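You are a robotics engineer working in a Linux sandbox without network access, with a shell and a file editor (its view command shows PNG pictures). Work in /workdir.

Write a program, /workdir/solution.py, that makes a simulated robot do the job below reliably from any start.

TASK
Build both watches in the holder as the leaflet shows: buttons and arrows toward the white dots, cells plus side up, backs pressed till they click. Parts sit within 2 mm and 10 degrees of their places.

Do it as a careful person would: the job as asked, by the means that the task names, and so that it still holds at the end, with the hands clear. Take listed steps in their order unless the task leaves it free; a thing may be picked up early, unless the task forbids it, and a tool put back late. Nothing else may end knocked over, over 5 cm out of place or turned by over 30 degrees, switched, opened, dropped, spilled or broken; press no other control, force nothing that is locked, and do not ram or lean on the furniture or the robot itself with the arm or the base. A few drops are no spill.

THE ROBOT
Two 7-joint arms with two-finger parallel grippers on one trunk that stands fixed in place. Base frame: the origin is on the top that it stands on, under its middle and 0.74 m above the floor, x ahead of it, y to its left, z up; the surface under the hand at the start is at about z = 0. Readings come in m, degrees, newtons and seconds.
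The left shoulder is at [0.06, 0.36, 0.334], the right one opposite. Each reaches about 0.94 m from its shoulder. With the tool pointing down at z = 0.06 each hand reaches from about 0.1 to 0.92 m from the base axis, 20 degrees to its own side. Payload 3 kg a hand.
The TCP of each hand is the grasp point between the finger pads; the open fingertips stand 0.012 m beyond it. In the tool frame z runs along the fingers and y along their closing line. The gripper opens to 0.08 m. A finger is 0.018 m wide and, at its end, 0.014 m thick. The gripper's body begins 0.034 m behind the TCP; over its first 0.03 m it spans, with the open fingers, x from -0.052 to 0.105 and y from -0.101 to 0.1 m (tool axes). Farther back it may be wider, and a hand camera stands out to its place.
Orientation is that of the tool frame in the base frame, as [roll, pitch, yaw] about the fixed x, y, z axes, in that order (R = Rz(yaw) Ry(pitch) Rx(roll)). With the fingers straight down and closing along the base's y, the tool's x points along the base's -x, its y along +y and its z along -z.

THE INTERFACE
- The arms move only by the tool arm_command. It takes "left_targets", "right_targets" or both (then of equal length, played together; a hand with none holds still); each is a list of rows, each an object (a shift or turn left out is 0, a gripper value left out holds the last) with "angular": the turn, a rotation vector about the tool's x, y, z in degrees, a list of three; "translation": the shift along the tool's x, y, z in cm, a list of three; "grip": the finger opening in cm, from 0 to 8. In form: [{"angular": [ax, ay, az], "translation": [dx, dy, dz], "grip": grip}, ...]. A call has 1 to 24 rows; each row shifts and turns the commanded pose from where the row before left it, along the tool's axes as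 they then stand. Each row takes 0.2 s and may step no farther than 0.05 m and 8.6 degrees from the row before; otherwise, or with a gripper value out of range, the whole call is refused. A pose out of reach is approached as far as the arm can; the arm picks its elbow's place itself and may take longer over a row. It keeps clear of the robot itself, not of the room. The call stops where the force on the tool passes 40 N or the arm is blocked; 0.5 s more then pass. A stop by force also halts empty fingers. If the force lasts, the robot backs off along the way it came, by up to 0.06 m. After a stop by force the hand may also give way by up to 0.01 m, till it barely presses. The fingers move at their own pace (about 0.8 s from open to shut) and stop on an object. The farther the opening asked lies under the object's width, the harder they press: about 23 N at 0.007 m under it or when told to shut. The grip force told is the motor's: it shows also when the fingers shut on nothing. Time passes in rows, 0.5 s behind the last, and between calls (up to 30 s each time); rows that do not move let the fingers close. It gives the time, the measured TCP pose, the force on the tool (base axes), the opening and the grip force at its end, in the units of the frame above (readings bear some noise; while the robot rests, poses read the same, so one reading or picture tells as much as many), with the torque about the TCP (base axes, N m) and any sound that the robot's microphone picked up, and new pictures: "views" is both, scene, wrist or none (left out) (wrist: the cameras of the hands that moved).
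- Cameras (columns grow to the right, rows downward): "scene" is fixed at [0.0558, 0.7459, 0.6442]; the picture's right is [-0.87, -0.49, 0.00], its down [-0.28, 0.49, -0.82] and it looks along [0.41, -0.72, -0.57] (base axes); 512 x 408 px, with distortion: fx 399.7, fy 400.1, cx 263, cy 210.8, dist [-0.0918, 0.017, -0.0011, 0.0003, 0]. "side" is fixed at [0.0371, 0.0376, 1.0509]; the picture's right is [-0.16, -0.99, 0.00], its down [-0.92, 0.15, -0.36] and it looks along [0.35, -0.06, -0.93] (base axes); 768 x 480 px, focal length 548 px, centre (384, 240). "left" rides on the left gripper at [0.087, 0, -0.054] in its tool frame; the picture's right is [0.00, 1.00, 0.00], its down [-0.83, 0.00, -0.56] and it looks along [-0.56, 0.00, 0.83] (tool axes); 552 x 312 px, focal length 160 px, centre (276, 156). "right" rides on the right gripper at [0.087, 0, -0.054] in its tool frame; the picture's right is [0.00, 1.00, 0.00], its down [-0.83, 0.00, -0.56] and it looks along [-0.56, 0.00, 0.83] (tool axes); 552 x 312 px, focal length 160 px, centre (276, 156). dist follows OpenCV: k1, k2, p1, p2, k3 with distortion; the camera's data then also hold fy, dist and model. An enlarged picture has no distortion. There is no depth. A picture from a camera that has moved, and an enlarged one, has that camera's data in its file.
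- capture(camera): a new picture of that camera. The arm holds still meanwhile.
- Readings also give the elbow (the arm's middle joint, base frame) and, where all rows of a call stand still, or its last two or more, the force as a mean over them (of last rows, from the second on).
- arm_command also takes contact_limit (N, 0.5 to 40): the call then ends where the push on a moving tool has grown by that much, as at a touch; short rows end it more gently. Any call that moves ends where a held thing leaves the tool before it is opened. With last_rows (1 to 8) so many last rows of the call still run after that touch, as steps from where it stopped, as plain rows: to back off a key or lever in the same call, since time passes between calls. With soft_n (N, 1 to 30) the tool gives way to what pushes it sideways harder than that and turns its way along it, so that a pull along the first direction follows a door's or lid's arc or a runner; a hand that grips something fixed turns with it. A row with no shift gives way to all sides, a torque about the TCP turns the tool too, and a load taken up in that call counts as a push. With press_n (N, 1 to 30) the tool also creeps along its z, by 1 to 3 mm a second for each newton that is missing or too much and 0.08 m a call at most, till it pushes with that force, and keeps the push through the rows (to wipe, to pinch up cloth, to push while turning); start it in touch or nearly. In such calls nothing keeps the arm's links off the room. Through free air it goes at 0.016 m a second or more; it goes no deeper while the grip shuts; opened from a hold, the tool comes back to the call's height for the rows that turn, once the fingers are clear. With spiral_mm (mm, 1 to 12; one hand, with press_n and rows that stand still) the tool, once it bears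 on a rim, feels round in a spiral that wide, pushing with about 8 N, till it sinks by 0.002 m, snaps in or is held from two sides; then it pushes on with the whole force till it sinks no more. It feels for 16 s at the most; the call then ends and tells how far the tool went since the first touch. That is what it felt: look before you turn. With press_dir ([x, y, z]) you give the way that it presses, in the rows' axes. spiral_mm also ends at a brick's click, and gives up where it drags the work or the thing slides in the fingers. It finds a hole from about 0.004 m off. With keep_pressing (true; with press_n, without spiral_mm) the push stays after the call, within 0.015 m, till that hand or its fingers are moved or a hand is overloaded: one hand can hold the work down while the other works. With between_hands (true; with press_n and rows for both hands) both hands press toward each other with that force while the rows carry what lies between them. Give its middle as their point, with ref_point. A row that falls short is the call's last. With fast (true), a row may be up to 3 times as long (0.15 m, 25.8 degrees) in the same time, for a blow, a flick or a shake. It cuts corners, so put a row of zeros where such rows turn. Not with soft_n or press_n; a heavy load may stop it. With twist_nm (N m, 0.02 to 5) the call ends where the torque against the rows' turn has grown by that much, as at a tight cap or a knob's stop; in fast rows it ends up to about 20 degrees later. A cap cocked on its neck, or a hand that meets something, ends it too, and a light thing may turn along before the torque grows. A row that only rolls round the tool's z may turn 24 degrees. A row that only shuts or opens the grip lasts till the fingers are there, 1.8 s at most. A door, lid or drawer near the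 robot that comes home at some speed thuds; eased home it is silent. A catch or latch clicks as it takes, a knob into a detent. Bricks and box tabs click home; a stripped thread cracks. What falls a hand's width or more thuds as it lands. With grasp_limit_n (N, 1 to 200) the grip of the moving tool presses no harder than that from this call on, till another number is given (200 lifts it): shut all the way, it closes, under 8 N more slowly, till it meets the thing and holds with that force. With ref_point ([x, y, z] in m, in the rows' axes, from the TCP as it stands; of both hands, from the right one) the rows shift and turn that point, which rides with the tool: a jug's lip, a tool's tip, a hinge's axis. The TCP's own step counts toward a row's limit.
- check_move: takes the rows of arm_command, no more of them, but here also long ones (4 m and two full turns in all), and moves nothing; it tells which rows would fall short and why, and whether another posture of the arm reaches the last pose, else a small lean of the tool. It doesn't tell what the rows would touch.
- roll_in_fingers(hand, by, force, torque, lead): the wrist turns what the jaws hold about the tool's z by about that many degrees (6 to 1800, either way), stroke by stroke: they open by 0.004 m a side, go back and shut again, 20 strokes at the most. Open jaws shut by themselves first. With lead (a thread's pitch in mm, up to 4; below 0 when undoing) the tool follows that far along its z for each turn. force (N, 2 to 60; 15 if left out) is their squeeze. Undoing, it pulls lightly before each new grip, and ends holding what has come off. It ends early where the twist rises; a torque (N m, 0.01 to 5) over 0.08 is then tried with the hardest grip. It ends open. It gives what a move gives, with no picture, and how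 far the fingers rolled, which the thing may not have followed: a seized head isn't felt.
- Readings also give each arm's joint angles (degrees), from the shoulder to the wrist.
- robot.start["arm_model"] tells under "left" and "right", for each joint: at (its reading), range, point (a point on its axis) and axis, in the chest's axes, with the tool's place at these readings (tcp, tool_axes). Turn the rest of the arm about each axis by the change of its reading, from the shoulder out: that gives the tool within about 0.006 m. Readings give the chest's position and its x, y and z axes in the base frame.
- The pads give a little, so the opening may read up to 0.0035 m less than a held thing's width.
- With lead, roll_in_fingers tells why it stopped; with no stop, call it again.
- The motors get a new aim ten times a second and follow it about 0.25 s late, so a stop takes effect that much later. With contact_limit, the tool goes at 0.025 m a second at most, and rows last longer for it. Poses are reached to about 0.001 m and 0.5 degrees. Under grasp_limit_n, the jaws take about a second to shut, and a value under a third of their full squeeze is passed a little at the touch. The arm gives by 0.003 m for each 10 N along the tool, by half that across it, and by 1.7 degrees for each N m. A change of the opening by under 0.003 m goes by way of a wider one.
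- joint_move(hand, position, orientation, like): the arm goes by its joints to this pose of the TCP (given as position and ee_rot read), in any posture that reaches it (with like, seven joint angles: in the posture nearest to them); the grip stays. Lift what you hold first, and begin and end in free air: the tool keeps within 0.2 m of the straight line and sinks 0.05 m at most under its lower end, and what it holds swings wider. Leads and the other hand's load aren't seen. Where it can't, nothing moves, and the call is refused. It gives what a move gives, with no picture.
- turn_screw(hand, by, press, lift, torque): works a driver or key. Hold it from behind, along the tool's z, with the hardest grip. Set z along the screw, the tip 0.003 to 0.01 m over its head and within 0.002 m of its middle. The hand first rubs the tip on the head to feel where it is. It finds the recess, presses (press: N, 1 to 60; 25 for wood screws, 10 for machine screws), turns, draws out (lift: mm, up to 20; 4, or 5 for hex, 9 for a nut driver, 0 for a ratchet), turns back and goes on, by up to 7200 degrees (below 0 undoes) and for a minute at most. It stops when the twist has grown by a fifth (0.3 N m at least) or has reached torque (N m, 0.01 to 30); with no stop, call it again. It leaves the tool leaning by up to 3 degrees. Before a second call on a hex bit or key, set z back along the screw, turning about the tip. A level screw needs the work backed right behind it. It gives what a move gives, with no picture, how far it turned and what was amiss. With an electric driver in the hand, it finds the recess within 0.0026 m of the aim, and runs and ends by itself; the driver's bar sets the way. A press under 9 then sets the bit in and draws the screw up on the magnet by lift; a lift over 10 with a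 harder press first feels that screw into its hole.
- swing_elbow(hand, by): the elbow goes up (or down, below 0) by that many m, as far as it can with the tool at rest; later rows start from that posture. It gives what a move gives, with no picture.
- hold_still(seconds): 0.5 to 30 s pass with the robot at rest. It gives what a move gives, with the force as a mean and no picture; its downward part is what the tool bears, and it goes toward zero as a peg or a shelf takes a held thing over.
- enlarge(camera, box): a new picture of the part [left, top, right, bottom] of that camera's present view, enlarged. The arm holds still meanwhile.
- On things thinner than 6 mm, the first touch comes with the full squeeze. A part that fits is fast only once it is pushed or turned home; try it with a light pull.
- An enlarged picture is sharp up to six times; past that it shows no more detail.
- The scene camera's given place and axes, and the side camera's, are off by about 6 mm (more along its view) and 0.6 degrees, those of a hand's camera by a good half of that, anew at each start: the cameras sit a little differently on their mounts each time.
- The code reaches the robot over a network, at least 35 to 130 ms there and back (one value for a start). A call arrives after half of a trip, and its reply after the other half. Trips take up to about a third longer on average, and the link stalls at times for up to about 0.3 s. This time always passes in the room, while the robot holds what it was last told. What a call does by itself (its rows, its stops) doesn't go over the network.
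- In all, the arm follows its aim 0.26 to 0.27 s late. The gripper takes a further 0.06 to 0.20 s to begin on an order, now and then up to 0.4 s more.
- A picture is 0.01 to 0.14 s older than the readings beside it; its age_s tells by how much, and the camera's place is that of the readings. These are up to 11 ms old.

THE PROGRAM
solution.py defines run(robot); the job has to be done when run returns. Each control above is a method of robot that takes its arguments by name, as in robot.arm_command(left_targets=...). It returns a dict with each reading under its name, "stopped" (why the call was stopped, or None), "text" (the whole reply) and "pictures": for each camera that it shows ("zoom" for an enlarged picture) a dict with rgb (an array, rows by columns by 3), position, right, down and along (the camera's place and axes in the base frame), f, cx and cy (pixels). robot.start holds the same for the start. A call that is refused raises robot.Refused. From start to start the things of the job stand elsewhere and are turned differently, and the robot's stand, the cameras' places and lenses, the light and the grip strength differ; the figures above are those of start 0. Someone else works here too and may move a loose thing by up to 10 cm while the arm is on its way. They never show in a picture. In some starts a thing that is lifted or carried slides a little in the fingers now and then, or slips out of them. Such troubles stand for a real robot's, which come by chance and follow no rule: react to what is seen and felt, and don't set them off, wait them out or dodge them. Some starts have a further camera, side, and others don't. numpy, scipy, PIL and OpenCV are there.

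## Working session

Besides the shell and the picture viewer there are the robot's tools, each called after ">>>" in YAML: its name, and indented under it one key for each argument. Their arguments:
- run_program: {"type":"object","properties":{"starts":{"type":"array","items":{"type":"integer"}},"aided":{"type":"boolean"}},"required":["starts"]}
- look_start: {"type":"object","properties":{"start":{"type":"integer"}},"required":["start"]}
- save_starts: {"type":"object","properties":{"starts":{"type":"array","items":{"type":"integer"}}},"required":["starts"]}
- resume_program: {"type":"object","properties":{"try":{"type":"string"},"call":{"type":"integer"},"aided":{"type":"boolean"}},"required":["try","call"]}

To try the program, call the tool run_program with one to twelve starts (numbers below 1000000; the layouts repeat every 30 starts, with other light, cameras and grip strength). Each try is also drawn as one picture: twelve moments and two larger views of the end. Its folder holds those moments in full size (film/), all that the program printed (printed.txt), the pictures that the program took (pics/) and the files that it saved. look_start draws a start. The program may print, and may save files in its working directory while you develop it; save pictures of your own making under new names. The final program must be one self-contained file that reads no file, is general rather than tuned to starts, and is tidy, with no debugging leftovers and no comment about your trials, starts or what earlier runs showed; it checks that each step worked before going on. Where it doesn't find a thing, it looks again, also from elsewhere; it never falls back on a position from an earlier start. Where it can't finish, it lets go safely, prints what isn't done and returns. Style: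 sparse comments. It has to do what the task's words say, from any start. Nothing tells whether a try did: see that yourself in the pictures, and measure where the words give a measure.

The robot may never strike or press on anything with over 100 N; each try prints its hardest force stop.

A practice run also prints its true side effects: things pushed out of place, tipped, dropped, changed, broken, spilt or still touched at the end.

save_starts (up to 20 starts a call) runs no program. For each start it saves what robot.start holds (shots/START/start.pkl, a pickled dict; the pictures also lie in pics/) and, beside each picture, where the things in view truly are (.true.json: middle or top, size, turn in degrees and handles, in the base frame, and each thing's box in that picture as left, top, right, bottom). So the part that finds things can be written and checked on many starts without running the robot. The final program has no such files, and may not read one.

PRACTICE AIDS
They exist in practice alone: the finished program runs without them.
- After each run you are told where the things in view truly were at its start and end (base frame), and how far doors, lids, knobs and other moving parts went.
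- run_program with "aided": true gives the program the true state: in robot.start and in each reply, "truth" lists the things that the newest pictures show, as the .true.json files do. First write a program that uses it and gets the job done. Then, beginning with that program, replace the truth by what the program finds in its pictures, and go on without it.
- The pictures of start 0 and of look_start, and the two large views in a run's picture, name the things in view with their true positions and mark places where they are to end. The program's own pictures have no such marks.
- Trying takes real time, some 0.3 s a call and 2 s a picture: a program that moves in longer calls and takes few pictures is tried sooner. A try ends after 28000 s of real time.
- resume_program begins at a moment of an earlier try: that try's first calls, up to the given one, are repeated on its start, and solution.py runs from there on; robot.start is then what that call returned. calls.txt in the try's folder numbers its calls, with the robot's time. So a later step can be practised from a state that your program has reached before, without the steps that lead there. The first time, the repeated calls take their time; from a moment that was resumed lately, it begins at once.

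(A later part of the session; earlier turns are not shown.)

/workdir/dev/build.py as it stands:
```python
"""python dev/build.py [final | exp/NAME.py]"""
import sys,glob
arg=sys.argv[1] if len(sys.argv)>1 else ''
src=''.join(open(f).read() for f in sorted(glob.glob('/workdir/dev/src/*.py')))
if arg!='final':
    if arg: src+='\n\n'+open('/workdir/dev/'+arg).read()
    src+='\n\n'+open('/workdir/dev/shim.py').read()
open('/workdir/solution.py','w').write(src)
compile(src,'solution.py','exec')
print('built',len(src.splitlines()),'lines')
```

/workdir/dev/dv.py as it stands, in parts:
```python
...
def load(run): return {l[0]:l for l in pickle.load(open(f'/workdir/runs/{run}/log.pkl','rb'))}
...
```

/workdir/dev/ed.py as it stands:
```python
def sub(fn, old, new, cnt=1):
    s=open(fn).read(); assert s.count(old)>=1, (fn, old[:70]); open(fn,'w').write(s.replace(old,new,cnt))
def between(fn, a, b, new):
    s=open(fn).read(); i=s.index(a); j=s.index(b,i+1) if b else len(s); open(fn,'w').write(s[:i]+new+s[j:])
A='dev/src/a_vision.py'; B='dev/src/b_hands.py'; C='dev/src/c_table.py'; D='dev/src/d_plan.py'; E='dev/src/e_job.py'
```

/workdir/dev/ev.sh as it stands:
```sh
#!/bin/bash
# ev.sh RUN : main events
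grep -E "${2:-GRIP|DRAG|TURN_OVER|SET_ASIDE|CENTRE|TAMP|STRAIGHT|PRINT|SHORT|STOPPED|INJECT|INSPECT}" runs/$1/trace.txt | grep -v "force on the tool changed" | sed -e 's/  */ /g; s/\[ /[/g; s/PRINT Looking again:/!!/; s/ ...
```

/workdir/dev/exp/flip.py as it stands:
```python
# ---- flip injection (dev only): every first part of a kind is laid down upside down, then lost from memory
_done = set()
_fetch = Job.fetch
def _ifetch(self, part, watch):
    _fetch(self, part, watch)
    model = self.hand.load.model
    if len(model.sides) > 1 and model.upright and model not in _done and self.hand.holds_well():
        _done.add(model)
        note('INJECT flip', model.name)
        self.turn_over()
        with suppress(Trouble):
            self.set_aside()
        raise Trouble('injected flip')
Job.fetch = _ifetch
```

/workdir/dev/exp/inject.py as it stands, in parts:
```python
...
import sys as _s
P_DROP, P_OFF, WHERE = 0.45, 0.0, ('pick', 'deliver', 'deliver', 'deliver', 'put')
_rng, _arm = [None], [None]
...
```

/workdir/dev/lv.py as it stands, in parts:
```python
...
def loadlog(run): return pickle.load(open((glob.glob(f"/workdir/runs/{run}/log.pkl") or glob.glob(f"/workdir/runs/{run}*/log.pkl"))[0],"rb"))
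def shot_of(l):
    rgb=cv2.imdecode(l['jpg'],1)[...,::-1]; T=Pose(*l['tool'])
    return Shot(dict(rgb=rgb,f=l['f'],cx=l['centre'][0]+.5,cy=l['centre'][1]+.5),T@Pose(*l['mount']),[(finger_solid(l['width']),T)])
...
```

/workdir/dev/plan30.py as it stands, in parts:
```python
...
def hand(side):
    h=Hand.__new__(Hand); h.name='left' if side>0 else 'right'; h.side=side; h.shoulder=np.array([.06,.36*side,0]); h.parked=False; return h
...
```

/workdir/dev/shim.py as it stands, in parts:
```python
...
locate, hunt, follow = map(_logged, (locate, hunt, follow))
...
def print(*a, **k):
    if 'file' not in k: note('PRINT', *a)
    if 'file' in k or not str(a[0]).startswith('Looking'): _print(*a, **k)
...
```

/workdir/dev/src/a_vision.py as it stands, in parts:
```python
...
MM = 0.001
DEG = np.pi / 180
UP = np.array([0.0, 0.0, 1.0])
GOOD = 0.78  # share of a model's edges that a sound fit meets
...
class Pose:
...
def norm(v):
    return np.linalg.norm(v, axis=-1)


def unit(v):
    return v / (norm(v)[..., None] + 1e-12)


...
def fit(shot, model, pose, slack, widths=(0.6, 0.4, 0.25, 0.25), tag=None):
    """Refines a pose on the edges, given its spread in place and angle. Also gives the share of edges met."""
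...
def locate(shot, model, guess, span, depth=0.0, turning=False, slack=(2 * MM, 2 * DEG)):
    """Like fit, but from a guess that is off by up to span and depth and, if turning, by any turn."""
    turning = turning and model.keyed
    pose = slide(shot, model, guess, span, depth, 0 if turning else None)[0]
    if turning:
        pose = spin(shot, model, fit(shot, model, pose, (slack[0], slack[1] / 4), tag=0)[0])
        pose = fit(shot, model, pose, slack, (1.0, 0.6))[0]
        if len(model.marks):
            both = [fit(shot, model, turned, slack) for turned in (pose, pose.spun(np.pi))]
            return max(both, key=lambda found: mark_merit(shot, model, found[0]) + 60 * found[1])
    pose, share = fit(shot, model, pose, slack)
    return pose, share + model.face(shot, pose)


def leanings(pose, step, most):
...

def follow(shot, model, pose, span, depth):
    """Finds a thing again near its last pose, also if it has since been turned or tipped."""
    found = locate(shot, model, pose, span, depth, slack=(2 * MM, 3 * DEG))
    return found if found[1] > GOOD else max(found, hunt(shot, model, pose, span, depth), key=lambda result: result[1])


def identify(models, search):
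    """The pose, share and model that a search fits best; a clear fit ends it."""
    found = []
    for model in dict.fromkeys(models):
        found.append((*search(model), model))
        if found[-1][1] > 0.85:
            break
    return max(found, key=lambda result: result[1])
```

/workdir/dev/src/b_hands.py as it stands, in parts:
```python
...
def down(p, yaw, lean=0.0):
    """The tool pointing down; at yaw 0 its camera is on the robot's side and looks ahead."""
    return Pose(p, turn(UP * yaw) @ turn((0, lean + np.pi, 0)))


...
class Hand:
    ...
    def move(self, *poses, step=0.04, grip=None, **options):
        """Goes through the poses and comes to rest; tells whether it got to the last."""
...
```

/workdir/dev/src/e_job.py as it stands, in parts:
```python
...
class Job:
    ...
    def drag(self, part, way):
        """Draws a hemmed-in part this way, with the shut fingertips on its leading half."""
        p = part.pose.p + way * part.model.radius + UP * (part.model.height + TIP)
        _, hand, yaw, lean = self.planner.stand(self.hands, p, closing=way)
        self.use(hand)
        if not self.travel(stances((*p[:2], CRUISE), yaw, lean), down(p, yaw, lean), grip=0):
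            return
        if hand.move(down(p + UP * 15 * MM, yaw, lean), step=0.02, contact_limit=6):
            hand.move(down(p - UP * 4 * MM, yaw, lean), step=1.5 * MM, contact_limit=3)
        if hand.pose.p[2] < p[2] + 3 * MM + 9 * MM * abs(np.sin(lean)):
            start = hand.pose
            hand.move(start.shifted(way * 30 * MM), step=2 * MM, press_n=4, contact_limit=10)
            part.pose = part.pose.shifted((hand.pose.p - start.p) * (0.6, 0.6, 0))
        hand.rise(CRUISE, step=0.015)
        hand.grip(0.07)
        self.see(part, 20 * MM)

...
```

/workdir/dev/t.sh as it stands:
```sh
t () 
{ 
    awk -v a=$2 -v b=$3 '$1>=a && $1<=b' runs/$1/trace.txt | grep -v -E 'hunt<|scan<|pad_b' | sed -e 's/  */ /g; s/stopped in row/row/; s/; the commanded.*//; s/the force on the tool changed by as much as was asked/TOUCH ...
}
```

>>> run_program:
  starts: [56,51,54]
  aided: true

```text
start 56: the program ran to its end; ended at 1234 s after 812 calls; force stops 0; side effects: none; picture: runs/027_start56/film.png
truly, at the start (base frame, m): twin case holder middle [0.152, 0.067, 0.013], turned -180.0 degrees; teal watch shell middle [0.426, 0.076, 0.007], turned 6.0 degrees; green display board middle [0.365, -0.103, 0.014], turned -69.0 degrees; white spacer ring middle [0.299, -0.099, 0.015], turned -94.0 degrees; coin cell middle [0.237, -0.095, 0.015], turned -94.0 degrees; orange watch shell middle [0.275, 0.36, 0.011], turned 108.0 degrees; green display board middle [0.361, -0.171, 0.014], turned -114.0 degrees; white spacer ring middle [0.295, -0.167, 0.015], turned -94.0 degrees; coin cell middle [0.233, -0.163, 0.015], turned -54.0 degrees; steel back cover middle [0.343, 0.27, 0.015], turned -87.0 degrees; steel back cover middle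 [0.247, 0.265, 0.015], turned -87.0 degrees; watch leaflet middle [0.609, 0.092, 0.133], turned -90.0 degrees; case tray middle [0.293, 0.304, 0.006], turned -87.0 degrees; movement tray middle [0.297, -0.133, 0.006], turned -94.0 degrees
truly, at the end (base frame, m): twin case holder middle [0.152, 0.067, 0.013], turned -180.0 degrees; teal watch shell middle [0.196, 0.067, 0.025], turned -179.0 degrees; green display board middle [0.108, 0.068, 0.022], turned -179.0 degrees; white spacer ring middle [0.197, 0.068, 0.026], turned -90.0 degrees; coin cell middle [0.107, 0.067, 0.026], turned -75.0 degrees; orange watch shell middle [0.106, 0.067, 0.025], turned -179.0 degrees; green display board middle [0.199, 0.068, 0.022], turned 180.0 degrees; white spacer ring middle [0.108, 0.067, 0.026], turned -94.0 degrees; coin cell middle [0.197, 0.068, 0.026], turned -54.0 degrees; steel back cover middle [0.107, 0.067, 0.033], turned -127.0 degrees; steel back cover middle [0.197, 0.067, 0.033], turned 13.0 degrees; case tray middle [0.293, 0.304, 0.006], turned -87.0 degrees
Both watches are built.
mishaps 5
sim 1234.3 real 1483 cpu 217 calls 812 pictures 323

start 51: the program ran to its end; ended at 1160 s after 793 calls; force stops 1, the hardest at 40 N; side effects: none; picture: runs/027_start51/film.png
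truly, at the start (base frame, m): twin case holder middle [0.194, -0.052, 0.013], turned 7.0 degrees; teal watch shell middle [0.162, 0.094, 0.007], turned 162.0 degrees; green display board middle [0.408, -0.195, 0.014], turned -63.0 degrees; white spacer ring middle [0.343, -0.198, 0.015], turned -88.0 degrees; coin cell middle [0.281, -0.2, 0.015], turned -88.0 degrees; orange watch shell middle [0.383, -0.002, 0.007], turned 69.0 degrees; green display board middle [0.411, -0.263, 0.014], turned -108.0 degrees; white spacer ring middle [0.345, -0.266, 0.015], turned -88.0 degrees; coin cell middle [0.283, -0.268, 0.015], turned -48.0 degrees; steel back cover middle [0.388, 0.159, 0.015], turned -90.0 degrees; steel back cover middle [0.292, 0.159, 0.015], turned -90.0 degrees; watch leaflet middle [0.623, -0.082, 0.133], turned -97.0 degrees; movement tray middle [0.344, -0.232, 0.006], turned -88.0 degrees; case tray middle [0.34, 0.195, 0.006], turned -90.0 degrees
truly, at the end (base frame, m): twin case holder middle [0.194, -0.052, 0.013], turned 7.0 degrees; teal watch shell middle [0.151, -0.057, 0.025], turned 7.0 degrees; green display board middle [0.148, -0.057, 0.022], turned 9.0 degrees; white spacer ring middle [0.238, -0.047, 0.026], turned -89.0 degrees; coin cell middle [0.238, -0.047, 0.026], turned 156.0 degrees; orange watch shell middle [0.24, -0.046, 0.025], turned 7.0 degrees; green display board middle [0.237, -0.047, 0.022], turned 7.0 degrees; white spacer ring middle [0.15, -0.056, 0.026], turned -126.0 degrees; coin cell middle [0.15, -0.056, 0.026], turned -38.0 degrees; steel back cover middle [0.15, -0.057, 0.033], turned -115.0 degrees; steel back cover middle [0.238, -0.046, 0.033], turned -162.0 degrees
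Both watches are built.
mishaps 5
sim 1159.7 real 1388 cpu 160 calls 793 pictures 283

start 54: the program ran to its end; ended at 1325 s after 933 calls; force stops 2, the hardest at 40 N; side effects: none; picture: runs/027_start54/film.png
truly, at the start (base frame, m): twin case holder middle [0.33, -0.058, 0.013], turned -24.0 degrees; teal watch shell middle [0.338, 0.176, 0.011], turned -82.0 degrees; green display board middle [0.358, -0.245, 0.014], turned -67.0 degrees; white spacer ring middle [0.292, -0.243, 0.015], turned -92.0 degrees; coin cell middle [0.23, -0.241, 0.015], turned -92.0 degrees; orange watch shell middle [0.164, 0.017, 0.007], turned 5.0 degrees; green display board middle [0.356, -0.313, 0.014], turned -112.0 degrees; white spacer ring middle [0.29, -0.311, 0.015], turned -92.0 degrees; coin cell middle [0.228, -0.309, 0.015], turned -52.0 degrees; steel back cover middle [0.338, 0.109, 0.015], turned -90.0 degrees; steel back cover middle [0.242, 0.109, 0.015], turned -90.0 degrees; watch leaflet middle [0.6, -0.064, 0.133], turned -94.0 degrees; movement tray middle [0.291, -0.277, 0.006], turned -92.0 degrees; case tray middle [0.29, 0.145, 0.006], turned -90.0 degrees
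truly, at the end (base frame, m): twin case holder middle [0.33, -0.058, 0.013], turned -24.0 degrees; teal watch shell middle [0.289, -0.04, 0.025], turned -24.0 degrees; green display board middle [0.287, -0.039, 0.022], turned -24.0 degrees; white spacer ring middle [0.372, -0.076, 0.026], turned -92.0 degrees; coin cell middle [0.372, -0.075, 0.026], turned 177.0 degrees; orange watch shell middle [0.373, -0.076, 0.025], turned -25.0 degrees; green display board middle [0.371, -0.075, 0.022], turned -25.0 degrees; white spacer ring middle [0.288, -0.04, 0.026], turned -92.0 degrees; coin cell middle [0.288, -0.04, 0.026], turned -54.0 degrees; steel back cover middle [0.288, -0.04, 0.033], turned -90.0 degrees; steel back cover middle [0.372, -0.076, 0.033], turned -49.0 degrees; movement tray middle [0.291, -0.277, 0.006], turned -92.0 degrees
Both watches are built.
mishaps 6
sim 1325.2 real 1590 cpu 278 calls 933 pictures 390
```

```bash
cd /workdir; for r in 51 54; do echo == $r; W=125 dev/ev.sh 027_start$r "GRIP|DRAG|TURN_OVER|SET_ASIDE|CENTRE|TAMP|STRAIGHT|PRINT|SHORT|STOPPED|INJECT" | sed 's/ y[-0-9.]* t\[[^]]*\]//'; done
```

```text
== 51
 22.4 c32 GRIP shell orange [381.5 -3.5 -1. ] cost 0.5 right yaw 65 lean 0
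 31.0 c35 !! the shell is not where it was.
 57.6 c72 GRIP shell orange [375.8 -95.3 -0.5] cost 1.1 right yaw 65 lean 0
 79.4 c83 INJECT flip shell
 116.5 c98 TURN_OVER 
 134.5 c105 SET_ASIDE 
 134.5 c105 !! injected flip.
 166.5 c146 GRIP shell teal [160.3 93.1 -0.2] cost 1.9 left yaw -70 lean 0
 224.9 c184 GRIP shell orange [425.7 41.7 -0.8] cost 0.5 left yaw -5 lean 0
 285.0 c209 TURN_OVER 
 308.8 c228 GRIP shell orange [239.2 -45.5 18.1] cost 1.1 right yaw 45 lean 0
 345.6 c257 GRIP board [405.9 -196.2 12. ] cost 0.3 right yaw -20 lean 0
 364.5 c267 INJECT flip board
 400.9 c282 TURN_OVER 
 417.6 c289 !! injected flip.
 445.9 c332 GRIP board [407.8 -263.5 13.1] cost 0.8 right yaw 30 lean 0
 506.7 c369 GRIP board_u [416.3 -72.8 -0.5] cost 0.1 right yaw 15 lean 0
 568.2 c395 TURN_OVER 
 581.2 c402 SET_ASIDE 
 581.2 c402 GRIP board [429.7 39.1 0.5] cost 0.3 left yaw -35 lean 0
 617.6 c430 GRIP ring [339.8 -198.1 13.7] cost 0.1 left yaw -25 lean 0
 645.4 c453 GRIP ring [342.3 -266.1 12.3] cost 0.2 left yaw -30 lean 0
 679.0 c481 GRIP cell [278.7 -201.9 0.4] cost 0.1 left yaw -10 lean 0
 694.2 c492 INJECT flip cell
 735.8 c506 STRAIGHTEN left [351.9 566.5 328.9] [-0.6 -40.1 -31.8 151.1 -21.6 65.9 -17. ]
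 739.8 c508 TURN_OVER 
 754.6 c515 SET_ASIDE 
 754.6 c515 !! injected flip.
 779.0 c546 GRIP cell [425.9 43.7 -14.2] cost 0.1 right yaw 25 lean 0
 836.6 c569 STRAIGHTEN right [350.9 -565.4 328.5] [-29.3 -34.4 -5.5 152. -3.3 62.4 -32.1]
 840.4 c571 TURN_OVER 
 876.3 c601 GRIP cell [282.1 -273.5 -4.9] cost 0.9 left yaw 0 lean 0
 911.7 c630 GRIP back [290.7 158.6 10. ] cost 0.4 left yaw -45 lean 0
 926.8 c641 INJECT flip back
 964.1 c656 TURN_OVER 
 976.7 c661 STOPPED row 1 (right hand): the force on the tool passed its limit at 40 N (the readings are from after the stop)
 978.7 c663 SET_ASIDE 
 978.7 c663 !! injected flip.
1001.4 c695 GRIP back_u [418.1 -71.9 -2. ] cost 0.0 right yaw 20 lean 0
1063.9 c722 STRAIGHTEN right [354. -564.7 327.1] [-28.7 -33.9 -5.7 151.8 -3.6 62.1 -32.1]
1067.9 c724 TURN_OVER 
1091.0 c744 GRIP back [386.9 158.4 10. ] cost 0.2 left yaw -45 lean 0
1159.7 c793 STRAIGHTEN left [357.2 567.3 327.7] [0.1 -38.9 -31.9 150.5 -21.8 65.5 -16.6]
1159.7 c793 PRINT Both watches are built.
1159.7 c793 PRINT mishaps 5
1159.7 c793 PRINT sim 1159.7 real 1388 cpu 160 calls 793 pictures 283
== 54
 21.9 c34 GRIP shell teal [337.2 176.7 3.7] cost 0.4 right yaw 45 lean 0
 42.6 c43 INJECT flip shell
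 80.5 c58 TURN_OVER 
 97.8 c65 SET_ASIDE 
 97.8 c65 !! injected flip.
 165.7 c136 GRIP shell orange [163. 17. -1.6] cost 0.3 right yaw 55 lean 0
 199.4 c158 GRIP shell teal [454.6 271. 26.3] cost 0.7 right yaw 75 lean 0
 203.0 c161 !! the shell is not where it was.
 273.1 c233 GRIP shell teal [455.1 270.8 25.2] cost 0.6 left yaw 25 lean 0
 345.1 c260 TURN_OVER 
 380.6 c291 GRIP board [358.8 -245.2 13.8] cost 0.2 right yaw -15 lean 0
 402.2 c306 INJECT flip board
 438.1 c321 TURN_OVER 
 449.7 c325 STOPPED row 18 (left hand): the force on the tool passed its limit at 40 N (the readings are from after the stop)
 452.9 c328 !! injected flip.
 481.2 c372 GRIP board [356. -312.1 15.3] cost 0.5 left yaw -145 lean 0
 529.3 c398 GRIP board_u [371.1 299.4 1.5] cost 0.0 left yaw -5 lean 0
 550.6 c406 STOPPED row 4 (left hand): the force on the tool passed its limit at 40 N (the readings are from after the stop)
 592.4 c424 TURN_OVER 
 606.9 c431 SET_ASIDE 
 606.9 c431 GRIP board [470.4 271.5 0.7] cost 0.3 right yaw 40 lean 0
 633.6 c452 GRIP ring [293. -243.1 12.9] cost 0.2 left yaw -30 lean 0
 667.2 c475 GRIP ring [290.7 -310.8 12.8] cost 0.1 left yaw -35 lean 0
 710.7 c512 GRIP cell [230.6 -243. 3.3] cost 0.7 left yaw -15 lean 0
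 725.1 c523 INJECT flip cell
 763.2 c538 TURN_OVER 
 780.5 c545 SET_ASIDE 
 780.5 c545 !! injected flip.
 806.2 c580 GRIP cell [228.5 -311.5 5.1] cost 1.5 left yaw -170 lean 0
 806.2 c581 SHORT ['left hand would fall short: row 1, 2, 3, 4 (row 1: the arm would meet the other arm; short by 0.011 m and
 806.2 c581 GRIP cell [228.5 -311.5 5.1] cost 1.8 left yaw -150 lean 0
 806.2 c582 SHORT ['left hand would fall short: row 1, 2, 3, 4 (row 1: the arm would meet the other arm; short by 0.013 m and
 806.2 c582 GRIP cell [228.5 -311.5 5.1] cost 1.8 left yaw -190 lean 0
 806.2 c583 SHORT ['left hand would fall short: row 2, 3, 4 (row 2: the arm would meet the other arm; short by 0.055 m and 41
 806.2 c583 GRIP cell [228.5 -311.5 5.1] cost 2.1 left yaw -170 lean -4
 806.2 c584 SHORT ['left hand would fall short: row 1, 2, 3, 4 (row 1: the arm would meet the other arm; short by 0.004 m and
 806.2 c584 GRIP cell [228.5 -311.5 5.1] cost 2.3 left yaw -170 lean 4
 806.2 c585 SHORT ['left hand would fall short: row 1, 2, 3, 4 (row 1: the arm would meet the other arm; short by 0.014 m and
 806.2 c585 GRIP cell [228.5 -311.5 5.1] cost 2.4 left yaw -150 lean -4
 806.2 c586 SHORT ['left hand would fall short: row 1, 2, 3, 4 (row 1: the arm would meet the other arm; short by 0.012 m and
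 806.2 c586 GRIP cell [228.5 -311.5 5.1] cost 2.4 left yaw -190 lean -4
 806.2 c587 SHORT ['left hand would fall short: row 2, 3, 4 (row 2: the arm would meet the other arm; short by 0.012 m and 8.
 806.2 c587 GRIP cell [228.5 -311.5 5.1] cost 2.6 left yaw -150 lean 4
 806.2 c588 SHORT ['left hand would fall short: row 1, 2, 3, 4 (row 1: the arm would meet the other arm; short by 0.014 m and
 806.2 c588 GRIP cell [228.5 -311.5 5.1] cost 2.6 left yaw -190 lean 4
 806.2 c589 SHORT ['left hand would fall short: row 2, 3, 4 (row 2: the arm would meet the other arm; short by 0.074 m and 54
 806.2 c589 GRIP cell [228.5 -311.5 5.1] cost 2.8 left yaw -170 lean -8
 861.6 c617 SET_ASIDE 
 861.6 c617 GRIP cell [474.9 272.1 -10.1] cost 0.1 left yaw -10 lean 0
 874.8 c622 !! the cell is not where it was.
 941.6 c686 STRAIGHTEN left [356.2 569.9 329.2] [7. -41.8 -38.1 149.6 -26.4 68. -12.7]
 956.2 c699 GRIP cell [410.9 312. -10.8] cost 0.0 right yaw 30 lean 0
 999.2 c729 GRIP cell [475.1 272.4 -11.1] cost 0.1 right yaw 35 lean 0
1058.2 c753 TURN_OVER 
1070.0 c763 GRIP back [243. 108.7 10.4] cost 0.2 left yaw -55 lean 0
1090.2 c778 INJECT flip back
1128.0 c793 TURN_OVER 
1147.4 c801 SET_ASIDE 
1147.4 c801 !! injected flip.
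1176.7 c842 GRIP back [339.6 109.1 11.9] cost 0.0 left yaw -35 lean 0
1236.2 c883 GRIP back_u [360.3 362.8 -3.7] cost 0.0 left yaw 0 lean 0
1292.3 c907 TURN_OVER 
1325.2 c933 PRINT Both watches are built.
1325.2 c933 PRINT mishaps 6
1325.2 c933 PRINT sim 1325.2 real 1590 cpu 278 calls 933 pictures 390
```

```bash
cd /workdir && . dev/t.sh; echo "--- 51 back set_aside"; t 027_start51 964 979 | cut -c1-125; echo "--- 54 board set_aside"; t 027_start54 438 453| cut -c1-125; echo "--- 54 board pick";  t 027_start54 538 556| cut -c1-125; echo "--- 54 cell"; t 027_start54 807 876| cut -c1-125 | grep -v "^ 806"
```

```text
--- 51 back set_aside
 964.1 c655 r turn_over<_ifetch True [359.6 -251.6 301.5] y-90 err [-0.4 -1.6 1.5] w43.4 F [0.4 -0.9 0. ]
 964.1 c656 #239 see_load<turn_over back [359.6 -251.6 289.5] y-45.0 t[-0.1 -0.4] 0.44 moved [-0.5 -0.1 0. ]
 964.1 c656 TURN_OVER 
 968.9 c658 r travel<set_aside True [422.4 -69. 76.9] y-40 err [2.4 1. 1.9] w43.4 F [0.3 0. 0.4] q [-86 -26 131 141 44 28 48]
 971.4 c659 r set_aside<_ifetch True [420.2 -71.3 35.8] y-40 err [0.2 -1.3 -2.2] w43.4 F [0.5 0.7 -0.8]
 975.8 c660 STOPPED row 19 (right hand): TOUCH
 975.8 c660 r set_aside<_ifetch False [419.3 -70.9 12.4] y-40 err [-0.7 -0.9 3.4] w43.4 F [-0.2 -0.3 -0.4]
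 976.7 c661 STOPPED row 1 (right hand): the force on the tool passed its limit at 40 N (the readings are from after the stop)
 978.7 c662 r rise<release True [419.4 -71.7 73.8] y-40 err [0.1 -0.8 -1.2] w51.5 F [0.4 -0.3 0.1]
 978.7 c663 SET_ASIDE 
 978.7 c663 PRINT Looking again: injected flip.
--- 54 board set_aside
 438.1 c320 l turn_over<_ifetch True [361.2 250.2 297.8] y90 err [1.2 0.2 -2.2] w36.7 F [0.7 -0.3 0.5]
 438.1 c321 #155 see_load<turn_over board [372.1 268.8 281.3] y136.1 t[20.7 25.9] 0.84 moved [10.1 17.8 -5.2]
 438.1 c321 TURN_OVER 
 443.0 c323 l travel<set_aside True [370.9 300.6 76.2] y65 err [0.9 0.6 1.2] w36.7 F [-0.6 -0.4 0.2] q [-12 1 23 170 1 9 75]
 445.5 c324 l set_aside<_ifetch True [369.6 299. 36. ] y65 err [-0.4 -1. -1.3] w36.7 F [0.1 0.4 0. ]
 449.7 c325 STOPPED row 18 (left hand): the force on the tool passed its limit at 40 N (the readings are from after the stop)
 449.7 c325 l set_aside<_ifetch False [370.1 298.5 12.6] y65 err [0.1 -1.5 4.3] w36.7 F [-0.3 0.6 0.8]
 452.9 c327 l rise<release True [370.1 298.6 75.9] y65 err [0. 0.1 0.9] w43.7 F [-0.2 -0.2 -0.2]
 452.9 c328 PRINT Looking again: injected flip.
--- 54 board pick
 542.6 c402 l pick<fetch True [372.4 298.2 17.6] y-5 err [1.3 -1.3 -1.7] w47.7 F [0.1 0. 0.6]
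 542.6 c403 #200 see<pick board_u [368.6 300.1 0.3] y-0.1 t[-5.4 2.4] 0.68 moved [-2.5 0.6 1.4]
 542.6 c403 #200 see<pick board [370.4 299.6 -1.7] y-94.4 t[-2.8 0.2] 0.28 moved [-0.6 0.1 -0.5] HUNTED
 548.1 c404 l lower<pick True [367.3 299. 12.9] y-5 err [0. -1.3 0.3] w47.7 F [-0.1 -0.1 0.4]
 549.3 c405 l lower<pick True [366.8 299.9 16.5] y-5 err [-0.5 -0.4 0.9] w47.7 F [-0.2 0.5 0.3]
 550.6 c406 STOPPED row 4 (left hand): the force on the tool passed its limit at 40 N (the readings are from after the stop)
 550.6 c406 l lower<pick False [366. 300.5 12.3] y-5 err [-1.3 0.2 -0.3] w47.7 F [-0.1 0.4 0.9]
 555.1 c408 l rise<pick True [365.3 300.6 73.9] y-5 err [-0.8 0.1 -1.1] w36.5 F [0.9 0.1 -0.2]
 555.1 c409 #201 see_load<pick board_u [368.4 300.4 62.4] y0.6 t[-0.4 0.2] 0.77 moved [0.5 0.1 0.5]
--- 54 cell
 824.2 c592 l travel<fetch True [230.1 -314.2 78.4] y-170 err [2.5 -2.5 3.4] w34.0 F [0.2 1.2 0.1] q [29 70 62 87 -58 62 -68]
 827.1 c594 l pick<fetch True [226. -308.7 35.5] y-170 err [-1. 0.3 1.2] w34.0 F [0. -0.4 0.1]
 827.1 c595 #258 see<pick cell [227.8 -309. 12.2] y-0.0 t[0.4 -0.1] 1.10 moved [0.3 -0.1 0.4]
 829.5 c596 l lower<pick True [227.3 -308.8 24.2] y-170 err [0.1 0.3 -0.9] w34.0 F [-0.1 -0.4 -0.7]
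 830.7 c597 l lower<pick True [228.2 -309.5 27.4] y-170 err [1. -0.4 -0.7] w34.0 F [-0.2 -0.3 1.3]
 832.1 c598 l lower<pick True [227.2 -309.3 24.7] y-170 err [-0. -0.2 -0.4] w34.0 F [0.4 -0.1 -0.1]
 836.2 c600 l rise<pick True [227.3 -307.9 75.2] y-170 err [-0.2 1.1 0.2] w23.6 F [0.6 0. -0.3]
 836.2 c601 #259 see_load<pick cell [226.4 -308. 62.1] y0.1 t[0.4 -0.1] 1.07 moved [-1.4 -0.3 -0.6]
 839.4 c603 l travel<deliver True [372.5 -73.6 75.4] y-170 err [-0.9 2.1 0.4] w23.6 F [-0.8 1.5 -0.4] q [-14 57 66 123 -61 53
 839.4 c604 #260 see_load<put cell [370.6 -74.1 61.9] y0.0 t[0.4 -0.8] 0.93 moved [-1. -0.4 -0.4]
 839.4 c604 #260 see_base<see_load shell [372.4 -75.5 18.2] y-24.5 t[-0.1 -0.2] 0.85 moved [-0.2 0.3 0.2]
 841.7 c605 l put<deliver True [374.3 -75.6 52.3] y-170 err [0. -0.6 1.2] w23.6 F [0.5 0.1 0.2]
 841.7 c606 #261 see_load<put cell [373. -76. 39.1] y0.0 t[0. -0.8] 0.89 moved [0.6 0.1 0.3]
 841.7 c606 #261 see_base<see_load shell [372.3 -75.5 18.1] y-24.5 t[-0.1 -0.3] 0.89 moved [-0.1 0. -0.1]
 843.6 c607 l lower<put True [373.5 -75.3 45.3] y-170 err [-0. -0.2 -0.7] w23.6 F [0.7 0.3 -0.7]
 844.8 c608 l lower<put True [373.5 -75.4 47.9] y-170 err [-0. -0.3 -1.1] w23.6 F [0.7 -0.2 0.3]
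 846.2 c609 l lower<put True [373.3 -75.3 45.6] y-170 err [-0.2 -0.2 -0.4] w23.6 F [-0.5 0.3 0.8]
 846.2 c610 #262 see_load<put cell [382.9 -73.4 36.3] y-3.0 t[6.6 1.3] 0.78 moved [10.8 2.3 3.9]
 851.6 c612 l travel<set_aside True [408.9 308.8 73.8] y-170 err [-1.1 -1.2 -1.2] w23.6 F [0.5 0.4 -0.9] q [-83 44 76 154 -66
 854.0 c613 l set_aside<advance True [409.9 310.4 38. ] y-170 err [-0.1 0.4 0.3] w23.6 F [-0.2 0. -0.7]
 858.5 c614 STOPPED row 20 (left hand): TOUCH
 858.5 c614 l set_aside<advance False [409.3 311.2 13.6] y-170 err [-0.7 1.2 4.9] w23.6 F [-0.8 -0.1 0.7]
 861.6 c616 l rise<release True [408.8 308.4 75.9] y-170 err [-0.4 -1.8 0.9] w31.6 F [0.4 1.4 0.7]
 861.6 c617 SET_ASIDE 
 861.6 c617 GRIP cell None [474.9 272.1 -10.1] y-0.0 t[-0.6 -0. ] cost 0.1 left yaw -10 lean 0
 867.1 c619 l travel<fetch True [476.2 272.5 74.8] y-10 err [1.3 0.4 -0.2] w34.7 F [-0.3 -0.4 -1.1] q [-46 21 50 148 -43 24 3
 874.8 c621 l pick<fetch True [471. 272.4 23.4] y-10 err [1. 0. 0.] w34.7 F [-0.1 -0.6 -0.3]
 874.8 c622 #265 see<pick cell_u [467.1 272.8 2.6] y2.3 t[-0.5 0. ] 0.60 moved [-2.9 0.5 0.8]
 874.8 c622 #265 see<pick cell [469.9 272.4 0.6] y-1.9 t[-0.1 1. ] 0.34 moved [-0.1 0.1 -1.2]
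 874.8 c622 PRINT Looking again: the cell is not where it was.
```

```bash
cd /workdir && python dev/lv.py 027_start54 3 0.9 261 262 265 200 155 201
```

```text
(no output)
```

View /workdir/view/a.png

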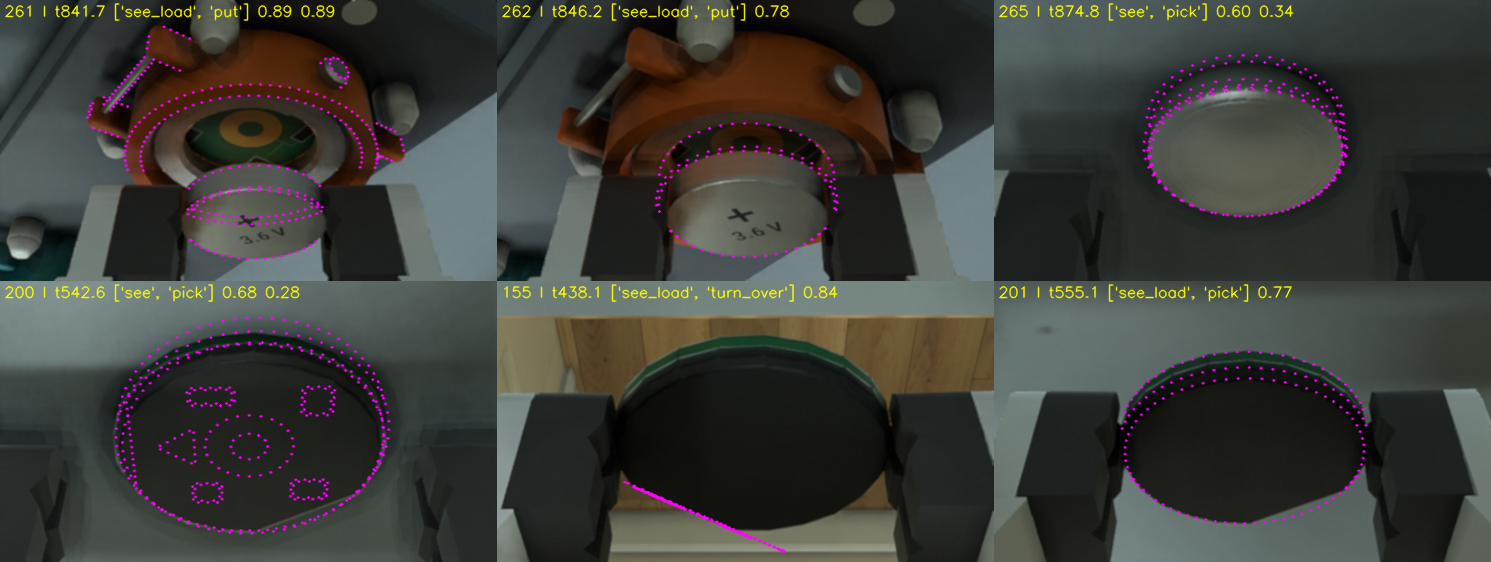

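```bash
cd /workdir && python - <<'E'
import sys; sys.path.insert(0,'dev')
from ed import *
sub(A,"""    pose, share = fit(shot, model, pose, slack)
    return pose, share + model.face(shot, pose)
""","""    pose, share = fit(shot, model, pose, slack)
    edge_on = unit(shot.camera.p - pose.p) @ pose.R[:, 2] < 0.25
    return pose, 0.0 if edge_on else share + model.face(shot, pose)
""")
between(A,"def follow(","def identify(",'''def follow(shot, model, pose, span, depth):
    """Finds a thing again near its last pose, also if it has since been turned or tipped."""
    found = [locate(shot, model, pose, *within, slack=(2 * MM, 3 * DEG)) for within in ((span, depth), (0.6 * MM, 0.6 * MM))]
    if max(share for _, share in found) < GOOD:
        found.append(hunt(shot, model, pose, span, depth))
    return max(found, key=lambda result: result[1])


''')
E
cat > dev/follow1.py <<'E'
import sys; sys.path.insert(0,'dev'); sys.argv=sys.argv[:1]
from lv import *
import os
from multiprocessing import Pool
def one(run):
    out=[]
    for i,l in enumerate(loadlog(run)):
        if l['by'][0]=='see_load' and l['fits']:
            f=l['fits'][0]; m=globals()[f[0]]; shot=shot_of(l); g=Pose(*f[1])
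            a=locate(shot,m,g,8*MM,6*MM,slack=(2*MM,3*DEG)); b=locate(shot,m,g,.6*MM,.6*MM,slack=(2*MM,3*DEG))
            out.append((run,i,m.name,l['by'][1],a[1],b[1],norm(a[0].p-g.p)*1e3,norm(b[0].p-g.p)*1e3,norm(a[0].p-b[0].p)*1e3,a[0].tilt/DEG,b[0].tilt/DEG))
    return out
runs=[r for r in sorted(os.listdir('runs')) if r[:3] in ('020','021') or r=='027_start54']
with Pool(os.cpu_count()) as p: R=sum(p.map(one,runs),[])
print(len(R),os.cpu_count())
for r in R:
    if r[8]>0.8 and max(r[4],r[5])>0.6 and (r[5]>r[4]-0.12): print(*[f'{x:.2f}' if isinstance(x,float) else x for x in r])
E
time python dev/follow1.py
```

```text
892 2
020_start16 77 cell put 1.06 1.07 0.51 0.43 0.92 0.50 0.35
020_start7 55 board put 0.93 0.97 0.74 0.74 1.48 0.71 0.61
021_start24 38 shell put 0.58 0.67 2.55 0.78 1.78 0.19 2.00
021_start25 40 shell put 0.60 0.69 3.29 1.50 1.81 0.90 2.86
021_start26 115 cell put 0.15 1.07 4.09 0.08 4.14 0.78 0.31
021_start28 92 shell put 0.59 0.63 4.08 1.17 2.93 0.20 2.45
021_start28 99 shell put 0.63 0.68 2.01 2.80 0.93 1.22 1.56
027_start54 260 cell put 0.93 0.99 1.14 0.22 1.07 0.93 0.83
027_start54 262 cell put 0.22 1.08 4.60 1.07 4.05 0.48 0.49
real	1m32.155s
user	2m15.751s
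sys	0m19.790s
```

```bash
cd /workdir && python - <<'E'
import sys; sys.path.insert(0,'dev')
from ed import *
sub(E,"""            hand.move(down(p - UP * 4 * MM, yaw, lean), step=1.5 * MM, contact_limit=3)
        part = hand.pose @ load.pose""","""            hand.move(down(p + UP * 1.2 * MM, yaw, lean), step=1.5 * MM, contact_limit=3)
        part = hand.pose @ load.pose""")
E
sed -e 's/^P_DROP, P_OFF, WHERE = 0.45, 0.0/P_DROP, P_OFF, WHERE = 0.0, 0.5/' dev/exp/inject.py > dev/exp/off.py; python dev/build.py exp/off.py
```

```text
built 1553 lines
```

>>> run_program:
  starts: [31,32,34,35,37,38]
  aided: true

```text
start 31: the program ran to its end; ended at 709 s after 513 calls; force stops 0; side effects: none; picture: runs/028_start31/film.png
truly, at the start (base frame, m): twin case holder middle [0.115, 0.145, 0.013], turned 133.0 degrees; teal watch shell middle [0.325, 0.096, 0.007], turned 77.0 degrees; green display board middle [0.365, -0.056, 0.014], turned -68.0 degrees; white spacer ring middle [0.3, -0.054, 0.015], turned -93.0 degrees; coin cell middle [0.238, -0.051, 0.015], turned -93.0 degrees; orange watch shell middle [0.368, 0.19, 0.007], turned 18.0 degrees; green display board middle [0.363, -0.124, 0.014], turned -113.0 degrees; white spacer ring middle [0.296, -0.122, 0.015], turned -93.0 degrees; coin cell middle [0.234, -0.118, 0.015], turned -53.0 degrees; steel back cover middle [0.338, 0.309, 0.015], turned -90.0 degrees; steel back cover middle [0.242, 0.309, 0.015], turned -90.0 degrees; watch leaflet middle [0.576, 0.052, 0.133], turned -86.0 degrees; case tray middle [0.29, 0.345, 0.006], turned -90.0 degrees; movement tray middle [0.298, -0.088, 0.006], turned -93.0 degrees
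truly, at the end (base frame, m): twin case holder middle [0.115, 0.145, 0.013], turned 133.0 degrees; teal watch shell middle [0.146, 0.114, 0.025], turned 135.0 degrees; green display board middle [0.147, 0.112, 0.022], turned 132.0 degrees; white spacer ring middle [0.147, 0.113, 0.026], turned -92.0 degrees; coin cell middle [0.147, 0.113, 0.026], turned -73.0 degrees; orange watch shell middle [0.083, 0.179, 0.025], turned 135.0 degrees; green display board middle [0.085, 0.178, 0.022], turned 134.0 degrees; white spacer ring middle [0.084, 0.179, 0.026], turned -96.0 degrees; coin cell middle [0.084, 0.179, 0.026], turned 31.0 degrees; steel back cover middle [0.146, 0.113, 0.033], turned -90.0 degrees; steel back cover middle [0.084, 0.178, 0.033], turned -93.0 degrees; case tray middle [0.29, 0.345, 0.006], turned -90.0 degrees
Both watches are built.
mishaps 0
sim 709.2 real 748 cpu 67 calls 513 pictures 149

start 32: the program ran to its end; ended at 547 s after 401 calls; force stops 0; side effects: none; picture: runs/028_start32/film.png
truly, at the start (base frame, m): twin case holder middle [0.355, -0.088, 0.013], turned 175.0 degrees; teal watch shell middle [0.38, 0.235, 0.011], turned -164.0 degrees; green display board middle [0.356, -0.2, 0.014], turned -65.0 degrees; white spacer ring middle [0.29, -0.201, 0.015], turned -90.0 degrees; coin cell middle [0.228, -0.201, 0.015], turned -90.0 degrees; orange watch shell middle [0.419, 0.023, 0.007], turned -167.0 degrees; green display board middle [0.357, -0.268, 0.014], turned -110.0 degrees; white spacer ring middle [0.29, -0.269, 0.015], turned -90.0 degrees; coin cell middle [0.228, -0.269, 0.015], turned -50.0 degrees; steel back cover middle [0.351, 0.158, 0.015], turned -90.0 degrees;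 steel back cover middle [0.255, 0.159, 0.015], turned -90.0 degrees; watch leaflet middle [0.586, -0.052, 0.133], turned -94.0 degrees; movement tray middle [0.29, -0.235, 0.006], turned -90.0 degrees; case tray middle [0.304, 0.195, 0.006], turned -90.0 degrees
truly, at the end (base frame, m): twin case holder middle [0.355, -0.088, 0.013], turned 175.0 degrees; teal watch shell middle [0.397, -0.091, 0.025], turned 175.0 degrees; green display board middle [0.399, -0.091, 0.022], turned 175.0 degrees; white spacer ring middle [0.31, -0.085, 0.026], turned -90.0 degrees; coin cell middle [0.31, -0.085, 0.026], turned -90.0 degrees; orange watch shell middle [0.309, -0.085, 0.025], turned 176.0 degrees; green display board middle [0.311, -0.085, 0.022], turned 176.0 degrees; white spacer ring middle [0.398, -0.091, 0.026], turned -86.0 degrees; coin cell middle [0.398, -0.091, 0.026], turned 99.0 degrees; steel back cover middle [0.31, -0.085, 0.033], turned -90.0 degrees; steel back cover middle [0.398, -0.091, 0.033], turned -114.0 degrees
Both watches are built.
mishaps 0
sim 547.0 real 562 cpu 52 calls 401 pictures 127

start 34: the program ran to its end; ended at 659 s after 486 calls; force stops 0; side effects: none; picture: runs/028_start34/film.png
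truly, at the start (base frame, m): twin case holder middle [0.223, 0.082, 0.013], turned 14.0 degrees; teal watch shell middle [0.394, 0.101, 0.007], turned -18.0 degrees; green display board middle [0.356, -0.05, 0.014], turned -65.0 degrees; white spacer ring middle [0.29, -0.051, 0.015], turned -90.0 degrees; coin cell middle [0.228, -0.051, 0.015], turned -90.0 degrees; orange watch shell middle [0.124, 0.19, 0.007], turned 52.0 degrees; green display board middle [0.356, -0.118, 0.014], turned -110.0 degrees; white spacer ring middle [0.29, -0.119, 0.015], turned -90.0 degrees; coin cell middle [0.228, -0.119, 0.015], turned -50.0 degrees; steel back cover middle [0.34, 0.32, 0.015], turned -87.0 degrees; steel back cover middle [0.244, 0.315, 0.015], turned -87.0 degrees; watch leaflet middle [0.57, 0.052, 0.133], turned -92.0 degrees; case tray middle [0.291, 0.353, 0.006], turned -87.0 degrees; movement tray middle [0.29, -0.085, 0.006], turned -90.0 degrees
truly, at the end (base frame, m): twin case holder middle [0.223, 0.082, 0.013], turned 14.0 degrees; teal watch shell middle [0.181, 0.071, 0.025], turned 16.0 degrees; green display board middle [0.266, 0.092, 0.022], turned 12.0 degrees; white spacer ring middle [0.267, 0.093, 0.026], turned -92.0 degrees; coin cell middle [0.18, 0.07, 0.026], turned -77.0 degrees; orange watch shell middle [0.268, 0.093, 0.025], turned 12.0 degrees; green display board middle [0.178, 0.07, 0.022], turned 17.0 degrees; white spacer ring middle [0.179, 0.07, 0.026], turned -89.0 degrees; coin cell middle [0.267, 0.092, 0.026], turned -49.0 degrees; steel back cover middle [0.179, 0.071, 0.033], turned -83.0 degrees; steel back cover middle [0.267, 0.093, 0.033], turned -85.0 degrees; case tray middle [0.291, 0.353, 0.006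], turned -87.0 degrees
Both watches are built.
mishaps 1
sim 659.2 real 709 cpu 75 calls 486 pictures 154

start 35: the program ran to its end; ended at 413 s after 309 calls; force stops 0; side effects: none; picture: runs/028_start35/film.png
truly, at the start (base frame, m): twin case holder middle [0.271, -0.006, 0.013], turned 5.0 degrees; teal watch shell middle [0.41, 0.431, 0.007], turned -10.0 degrees; green display board middle [0.402, -0.141, 0.014], turned -65.0 degrees; white spacer ring middle [0.336, -0.143, 0.015], turned -90.0 degrees; coin cell middle [0.274, -0.144, 0.015], turned -90.0 degrees; orange watch shell middle [0.289, 0.391, 0.007], turned 115.0 degrees; green display board middle [0.403, -0.209, 0.014], turned -110.0 degrees; white spacer ring middle [0.337, -0.211, 0.015], turned -90.0 degrees; coin cell middle [0.275, -0.212, 0.015], turned -50.0 degrees; steel back cover middle [0.388, 0.209, 0.015], turned -90.0 degrees; steel back cover middle [0.292, 0.209, 0.015], turned -90.0 degrees; watch leaflet middle [0.651, 0.064, 0.133], turned -93.0 degrees; movement tray middle [0.337, -0.177, 0.006], turned -90.0 degrees; case tray middle [0.34, 0.245, 0.006], turned -90.0 degrees
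truly, at the end (base frame, m): twin case holder middle [0.271, -0.006, 0.013], turned 5.0 degrees; teal watch shell middle [0.227, -0.01, 0.025], turned 5.0 degrees; green display board middle [0.314, -0.001, 0.022], turned 5.0 degrees; white spacer ring middle [0.316, -0.001, 0.026], turned -90.0 degrees; coin cell middle [0.225, -0.011, 0.026], turned -90.0 degrees; orange watch shell middle [0.317, -0.001, 0.025], turned 5.0 degrees; green display board middle [0.224, -0.011, 0.022], turned 6.0 degrees; white spacer ring middle [0.225, -0.01, 0.026], turned -85.0 degrees; coin cell middle [0.316, -0.001, 0.026], turned -50.0 degrees; steel back cover middle [0.226, -0.01, 0.033], turned -90.0 degrees; steel back cover middle [0.316, -0.001, 0.033], turned -90.0 degrees
Both watches are built.
mishaps 1
sim 412.6 real 439 cpu 41 calls 309 pictures 121

start 37: the program ran to its end; ended at 638 s after 494 calls; force stops 1, the hardest at 40 N; side effects: none; picture: runs/028_start37/film.png
truly, at the start (base frame, m): twin case holder middle [0.324, 0.147, 0.013], turned -82.0 degrees; teal watch shell middle [0.454, 0.158, 0.007], turned -37.0 degrees; green display board middle [0.405, -0.054, 0.014], turned -65.0 degrees; white spacer ring middle [0.34, -0.054, 0.015], turned -90.0 degrees; coin cell middle [0.278, -0.054, 0.015], turned -90.0 degrees; orange watch shell middle [0.309, 0.481, 0.007], turned -160.0 degrees; green display board middle [0.405, -0.122, 0.014], turned -110.0 degrees; white spacer ring middle [0.339, -0.122, 0.015], turned -90.0 degrees; coin cell middle [0.277, -0.122, 0.015], turned -50.0 degrees; steel back cover middle [0.388, 0.309, 0.015], turned -90.0 degrees; steel back cover middle [0.292, 0.309,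 0.015], turned -90.0 degrees; watch leaflet middle [0.636, 0.176, 0.133], turned -83.0 degrees; movement tray middle [0.339, -0.088, 0.006], turned -90.0 degrees; case tray middle [0.34, 0.345, 0.006], turned -90.0 degrees
truly, at the end (base frame, m): twin case holder middle [0.324, 0.147, 0.013], turned -82.0 degrees; teal watch shell middle [0.318, 0.19, 0.025], turned -80.0 degrees; green display board middle [0.33, 0.105, 0.022], turned -84.0 degrees; white spacer ring middle [0.317, 0.191, 0.026], turned -91.0 degrees; coin cell middle [0.33, 0.105, 0.026], turned -89.0 degrees; orange watch shell middle [0.33, 0.102, 0.025], turned -82.0 degrees; green display board middle [0.317, 0.192, 0.022], turned -80.0 degrees; white spacer ring middle [0.33, 0.104, 0.026], turned -88.0 degrees; coin cell middle [0.317, 0.191, 0.026], turned -46.0 degrees; steel back cover middle [0.33, 0.104, 0.033], turned -91.0 degrees; steel back cover middle [0.317, 0.192, 0.033], turned -88.0 degrees; case tray middle [0.34, 0.345, 0.006], turned -90.0 degrees
Both watches are built.
mishaps 3
sim 638.0 real 694 cpu 83 calls 494 pictures 184

start 38: the program ran to its end; ended at 474 s after 356 calls; force stops 0; side effects: none; picture: runs/028_start38/film.png
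truly, at the start (base frame, m): twin case holder middle [0.198, -0.07, 0.013], turned -46.0 degrees; teal watch shell middle [0.36, -0.014, 0.007], turned -60.0 degrees; green display board middle [0.365, -0.249, 0.014], turned -65.0 degrees; white spacer ring middle [0.3, -0.25, 0.015], turned -90.0 degrees; coin cell middle [0.238, -0.251, 0.015], turned -90.0 degrees; orange watch shell middle [0.424, 0.304, 0.007], turned 30.0 degrees; green display board middle [0.367, -0.317, 0.014], turned -110.0 degrees; white spacer ring middle [0.3, -0.318, 0.015], turned -90.0 degrees; coin cell middle [0.238, -0.319, 0.015], turned -50.0 degrees; steel back cover middle [0.338, 0.109, 0.015], turned -90.0 degrees; steel back cover middle [0.242, 0.109, 0.015], turned -90.0 degrees; watch leaflet middle [0.587, -0.007, 0.133], turned -87.0 degrees; movement tray middle [0.3, -0.284, 0.006], turned -90.0 degrees
truly, at the end (base frame, m): twin case holder middle [0.198, -0.07, 0.013], turned -46.0 degrees; teal watch shell middle [0.169, -0.039, 0.025], turned -46.0 degrees; green display board middle [0.228, -0.102, 0.022], turned -52.0 degrees; white spacer ring middle [0.229, -0.103, 0.026], turned -90.0 degrees; coin cell middle [0.23, -0.104, 0.026], turned -97.0 degrees; orange watch shell middle [0.23, -0.104, 0.025], turned -47.0 degrees; green display board middle [0.168, -0.037, 0.022], turned -49.0 degrees; white spacer ring middle [0.168, -0.038, 0.026], turned -105.0 degrees; coin cell middle [0.169, -0.037, 0.026], turned -51.0 degrees; steel back cover middle [0.229, -0.103, 0.033], turned -90.0 degrees; steel back cover middle [0.168, -0.038, 0.033], turned -100.0 degrees; movement tray middle [0.3, -0.284, 0.006], turned -90.0 degrees
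Both watches are built.
mishaps 0
sim 474.4 real 482 cpu 36 calls 356 pictures 105
```

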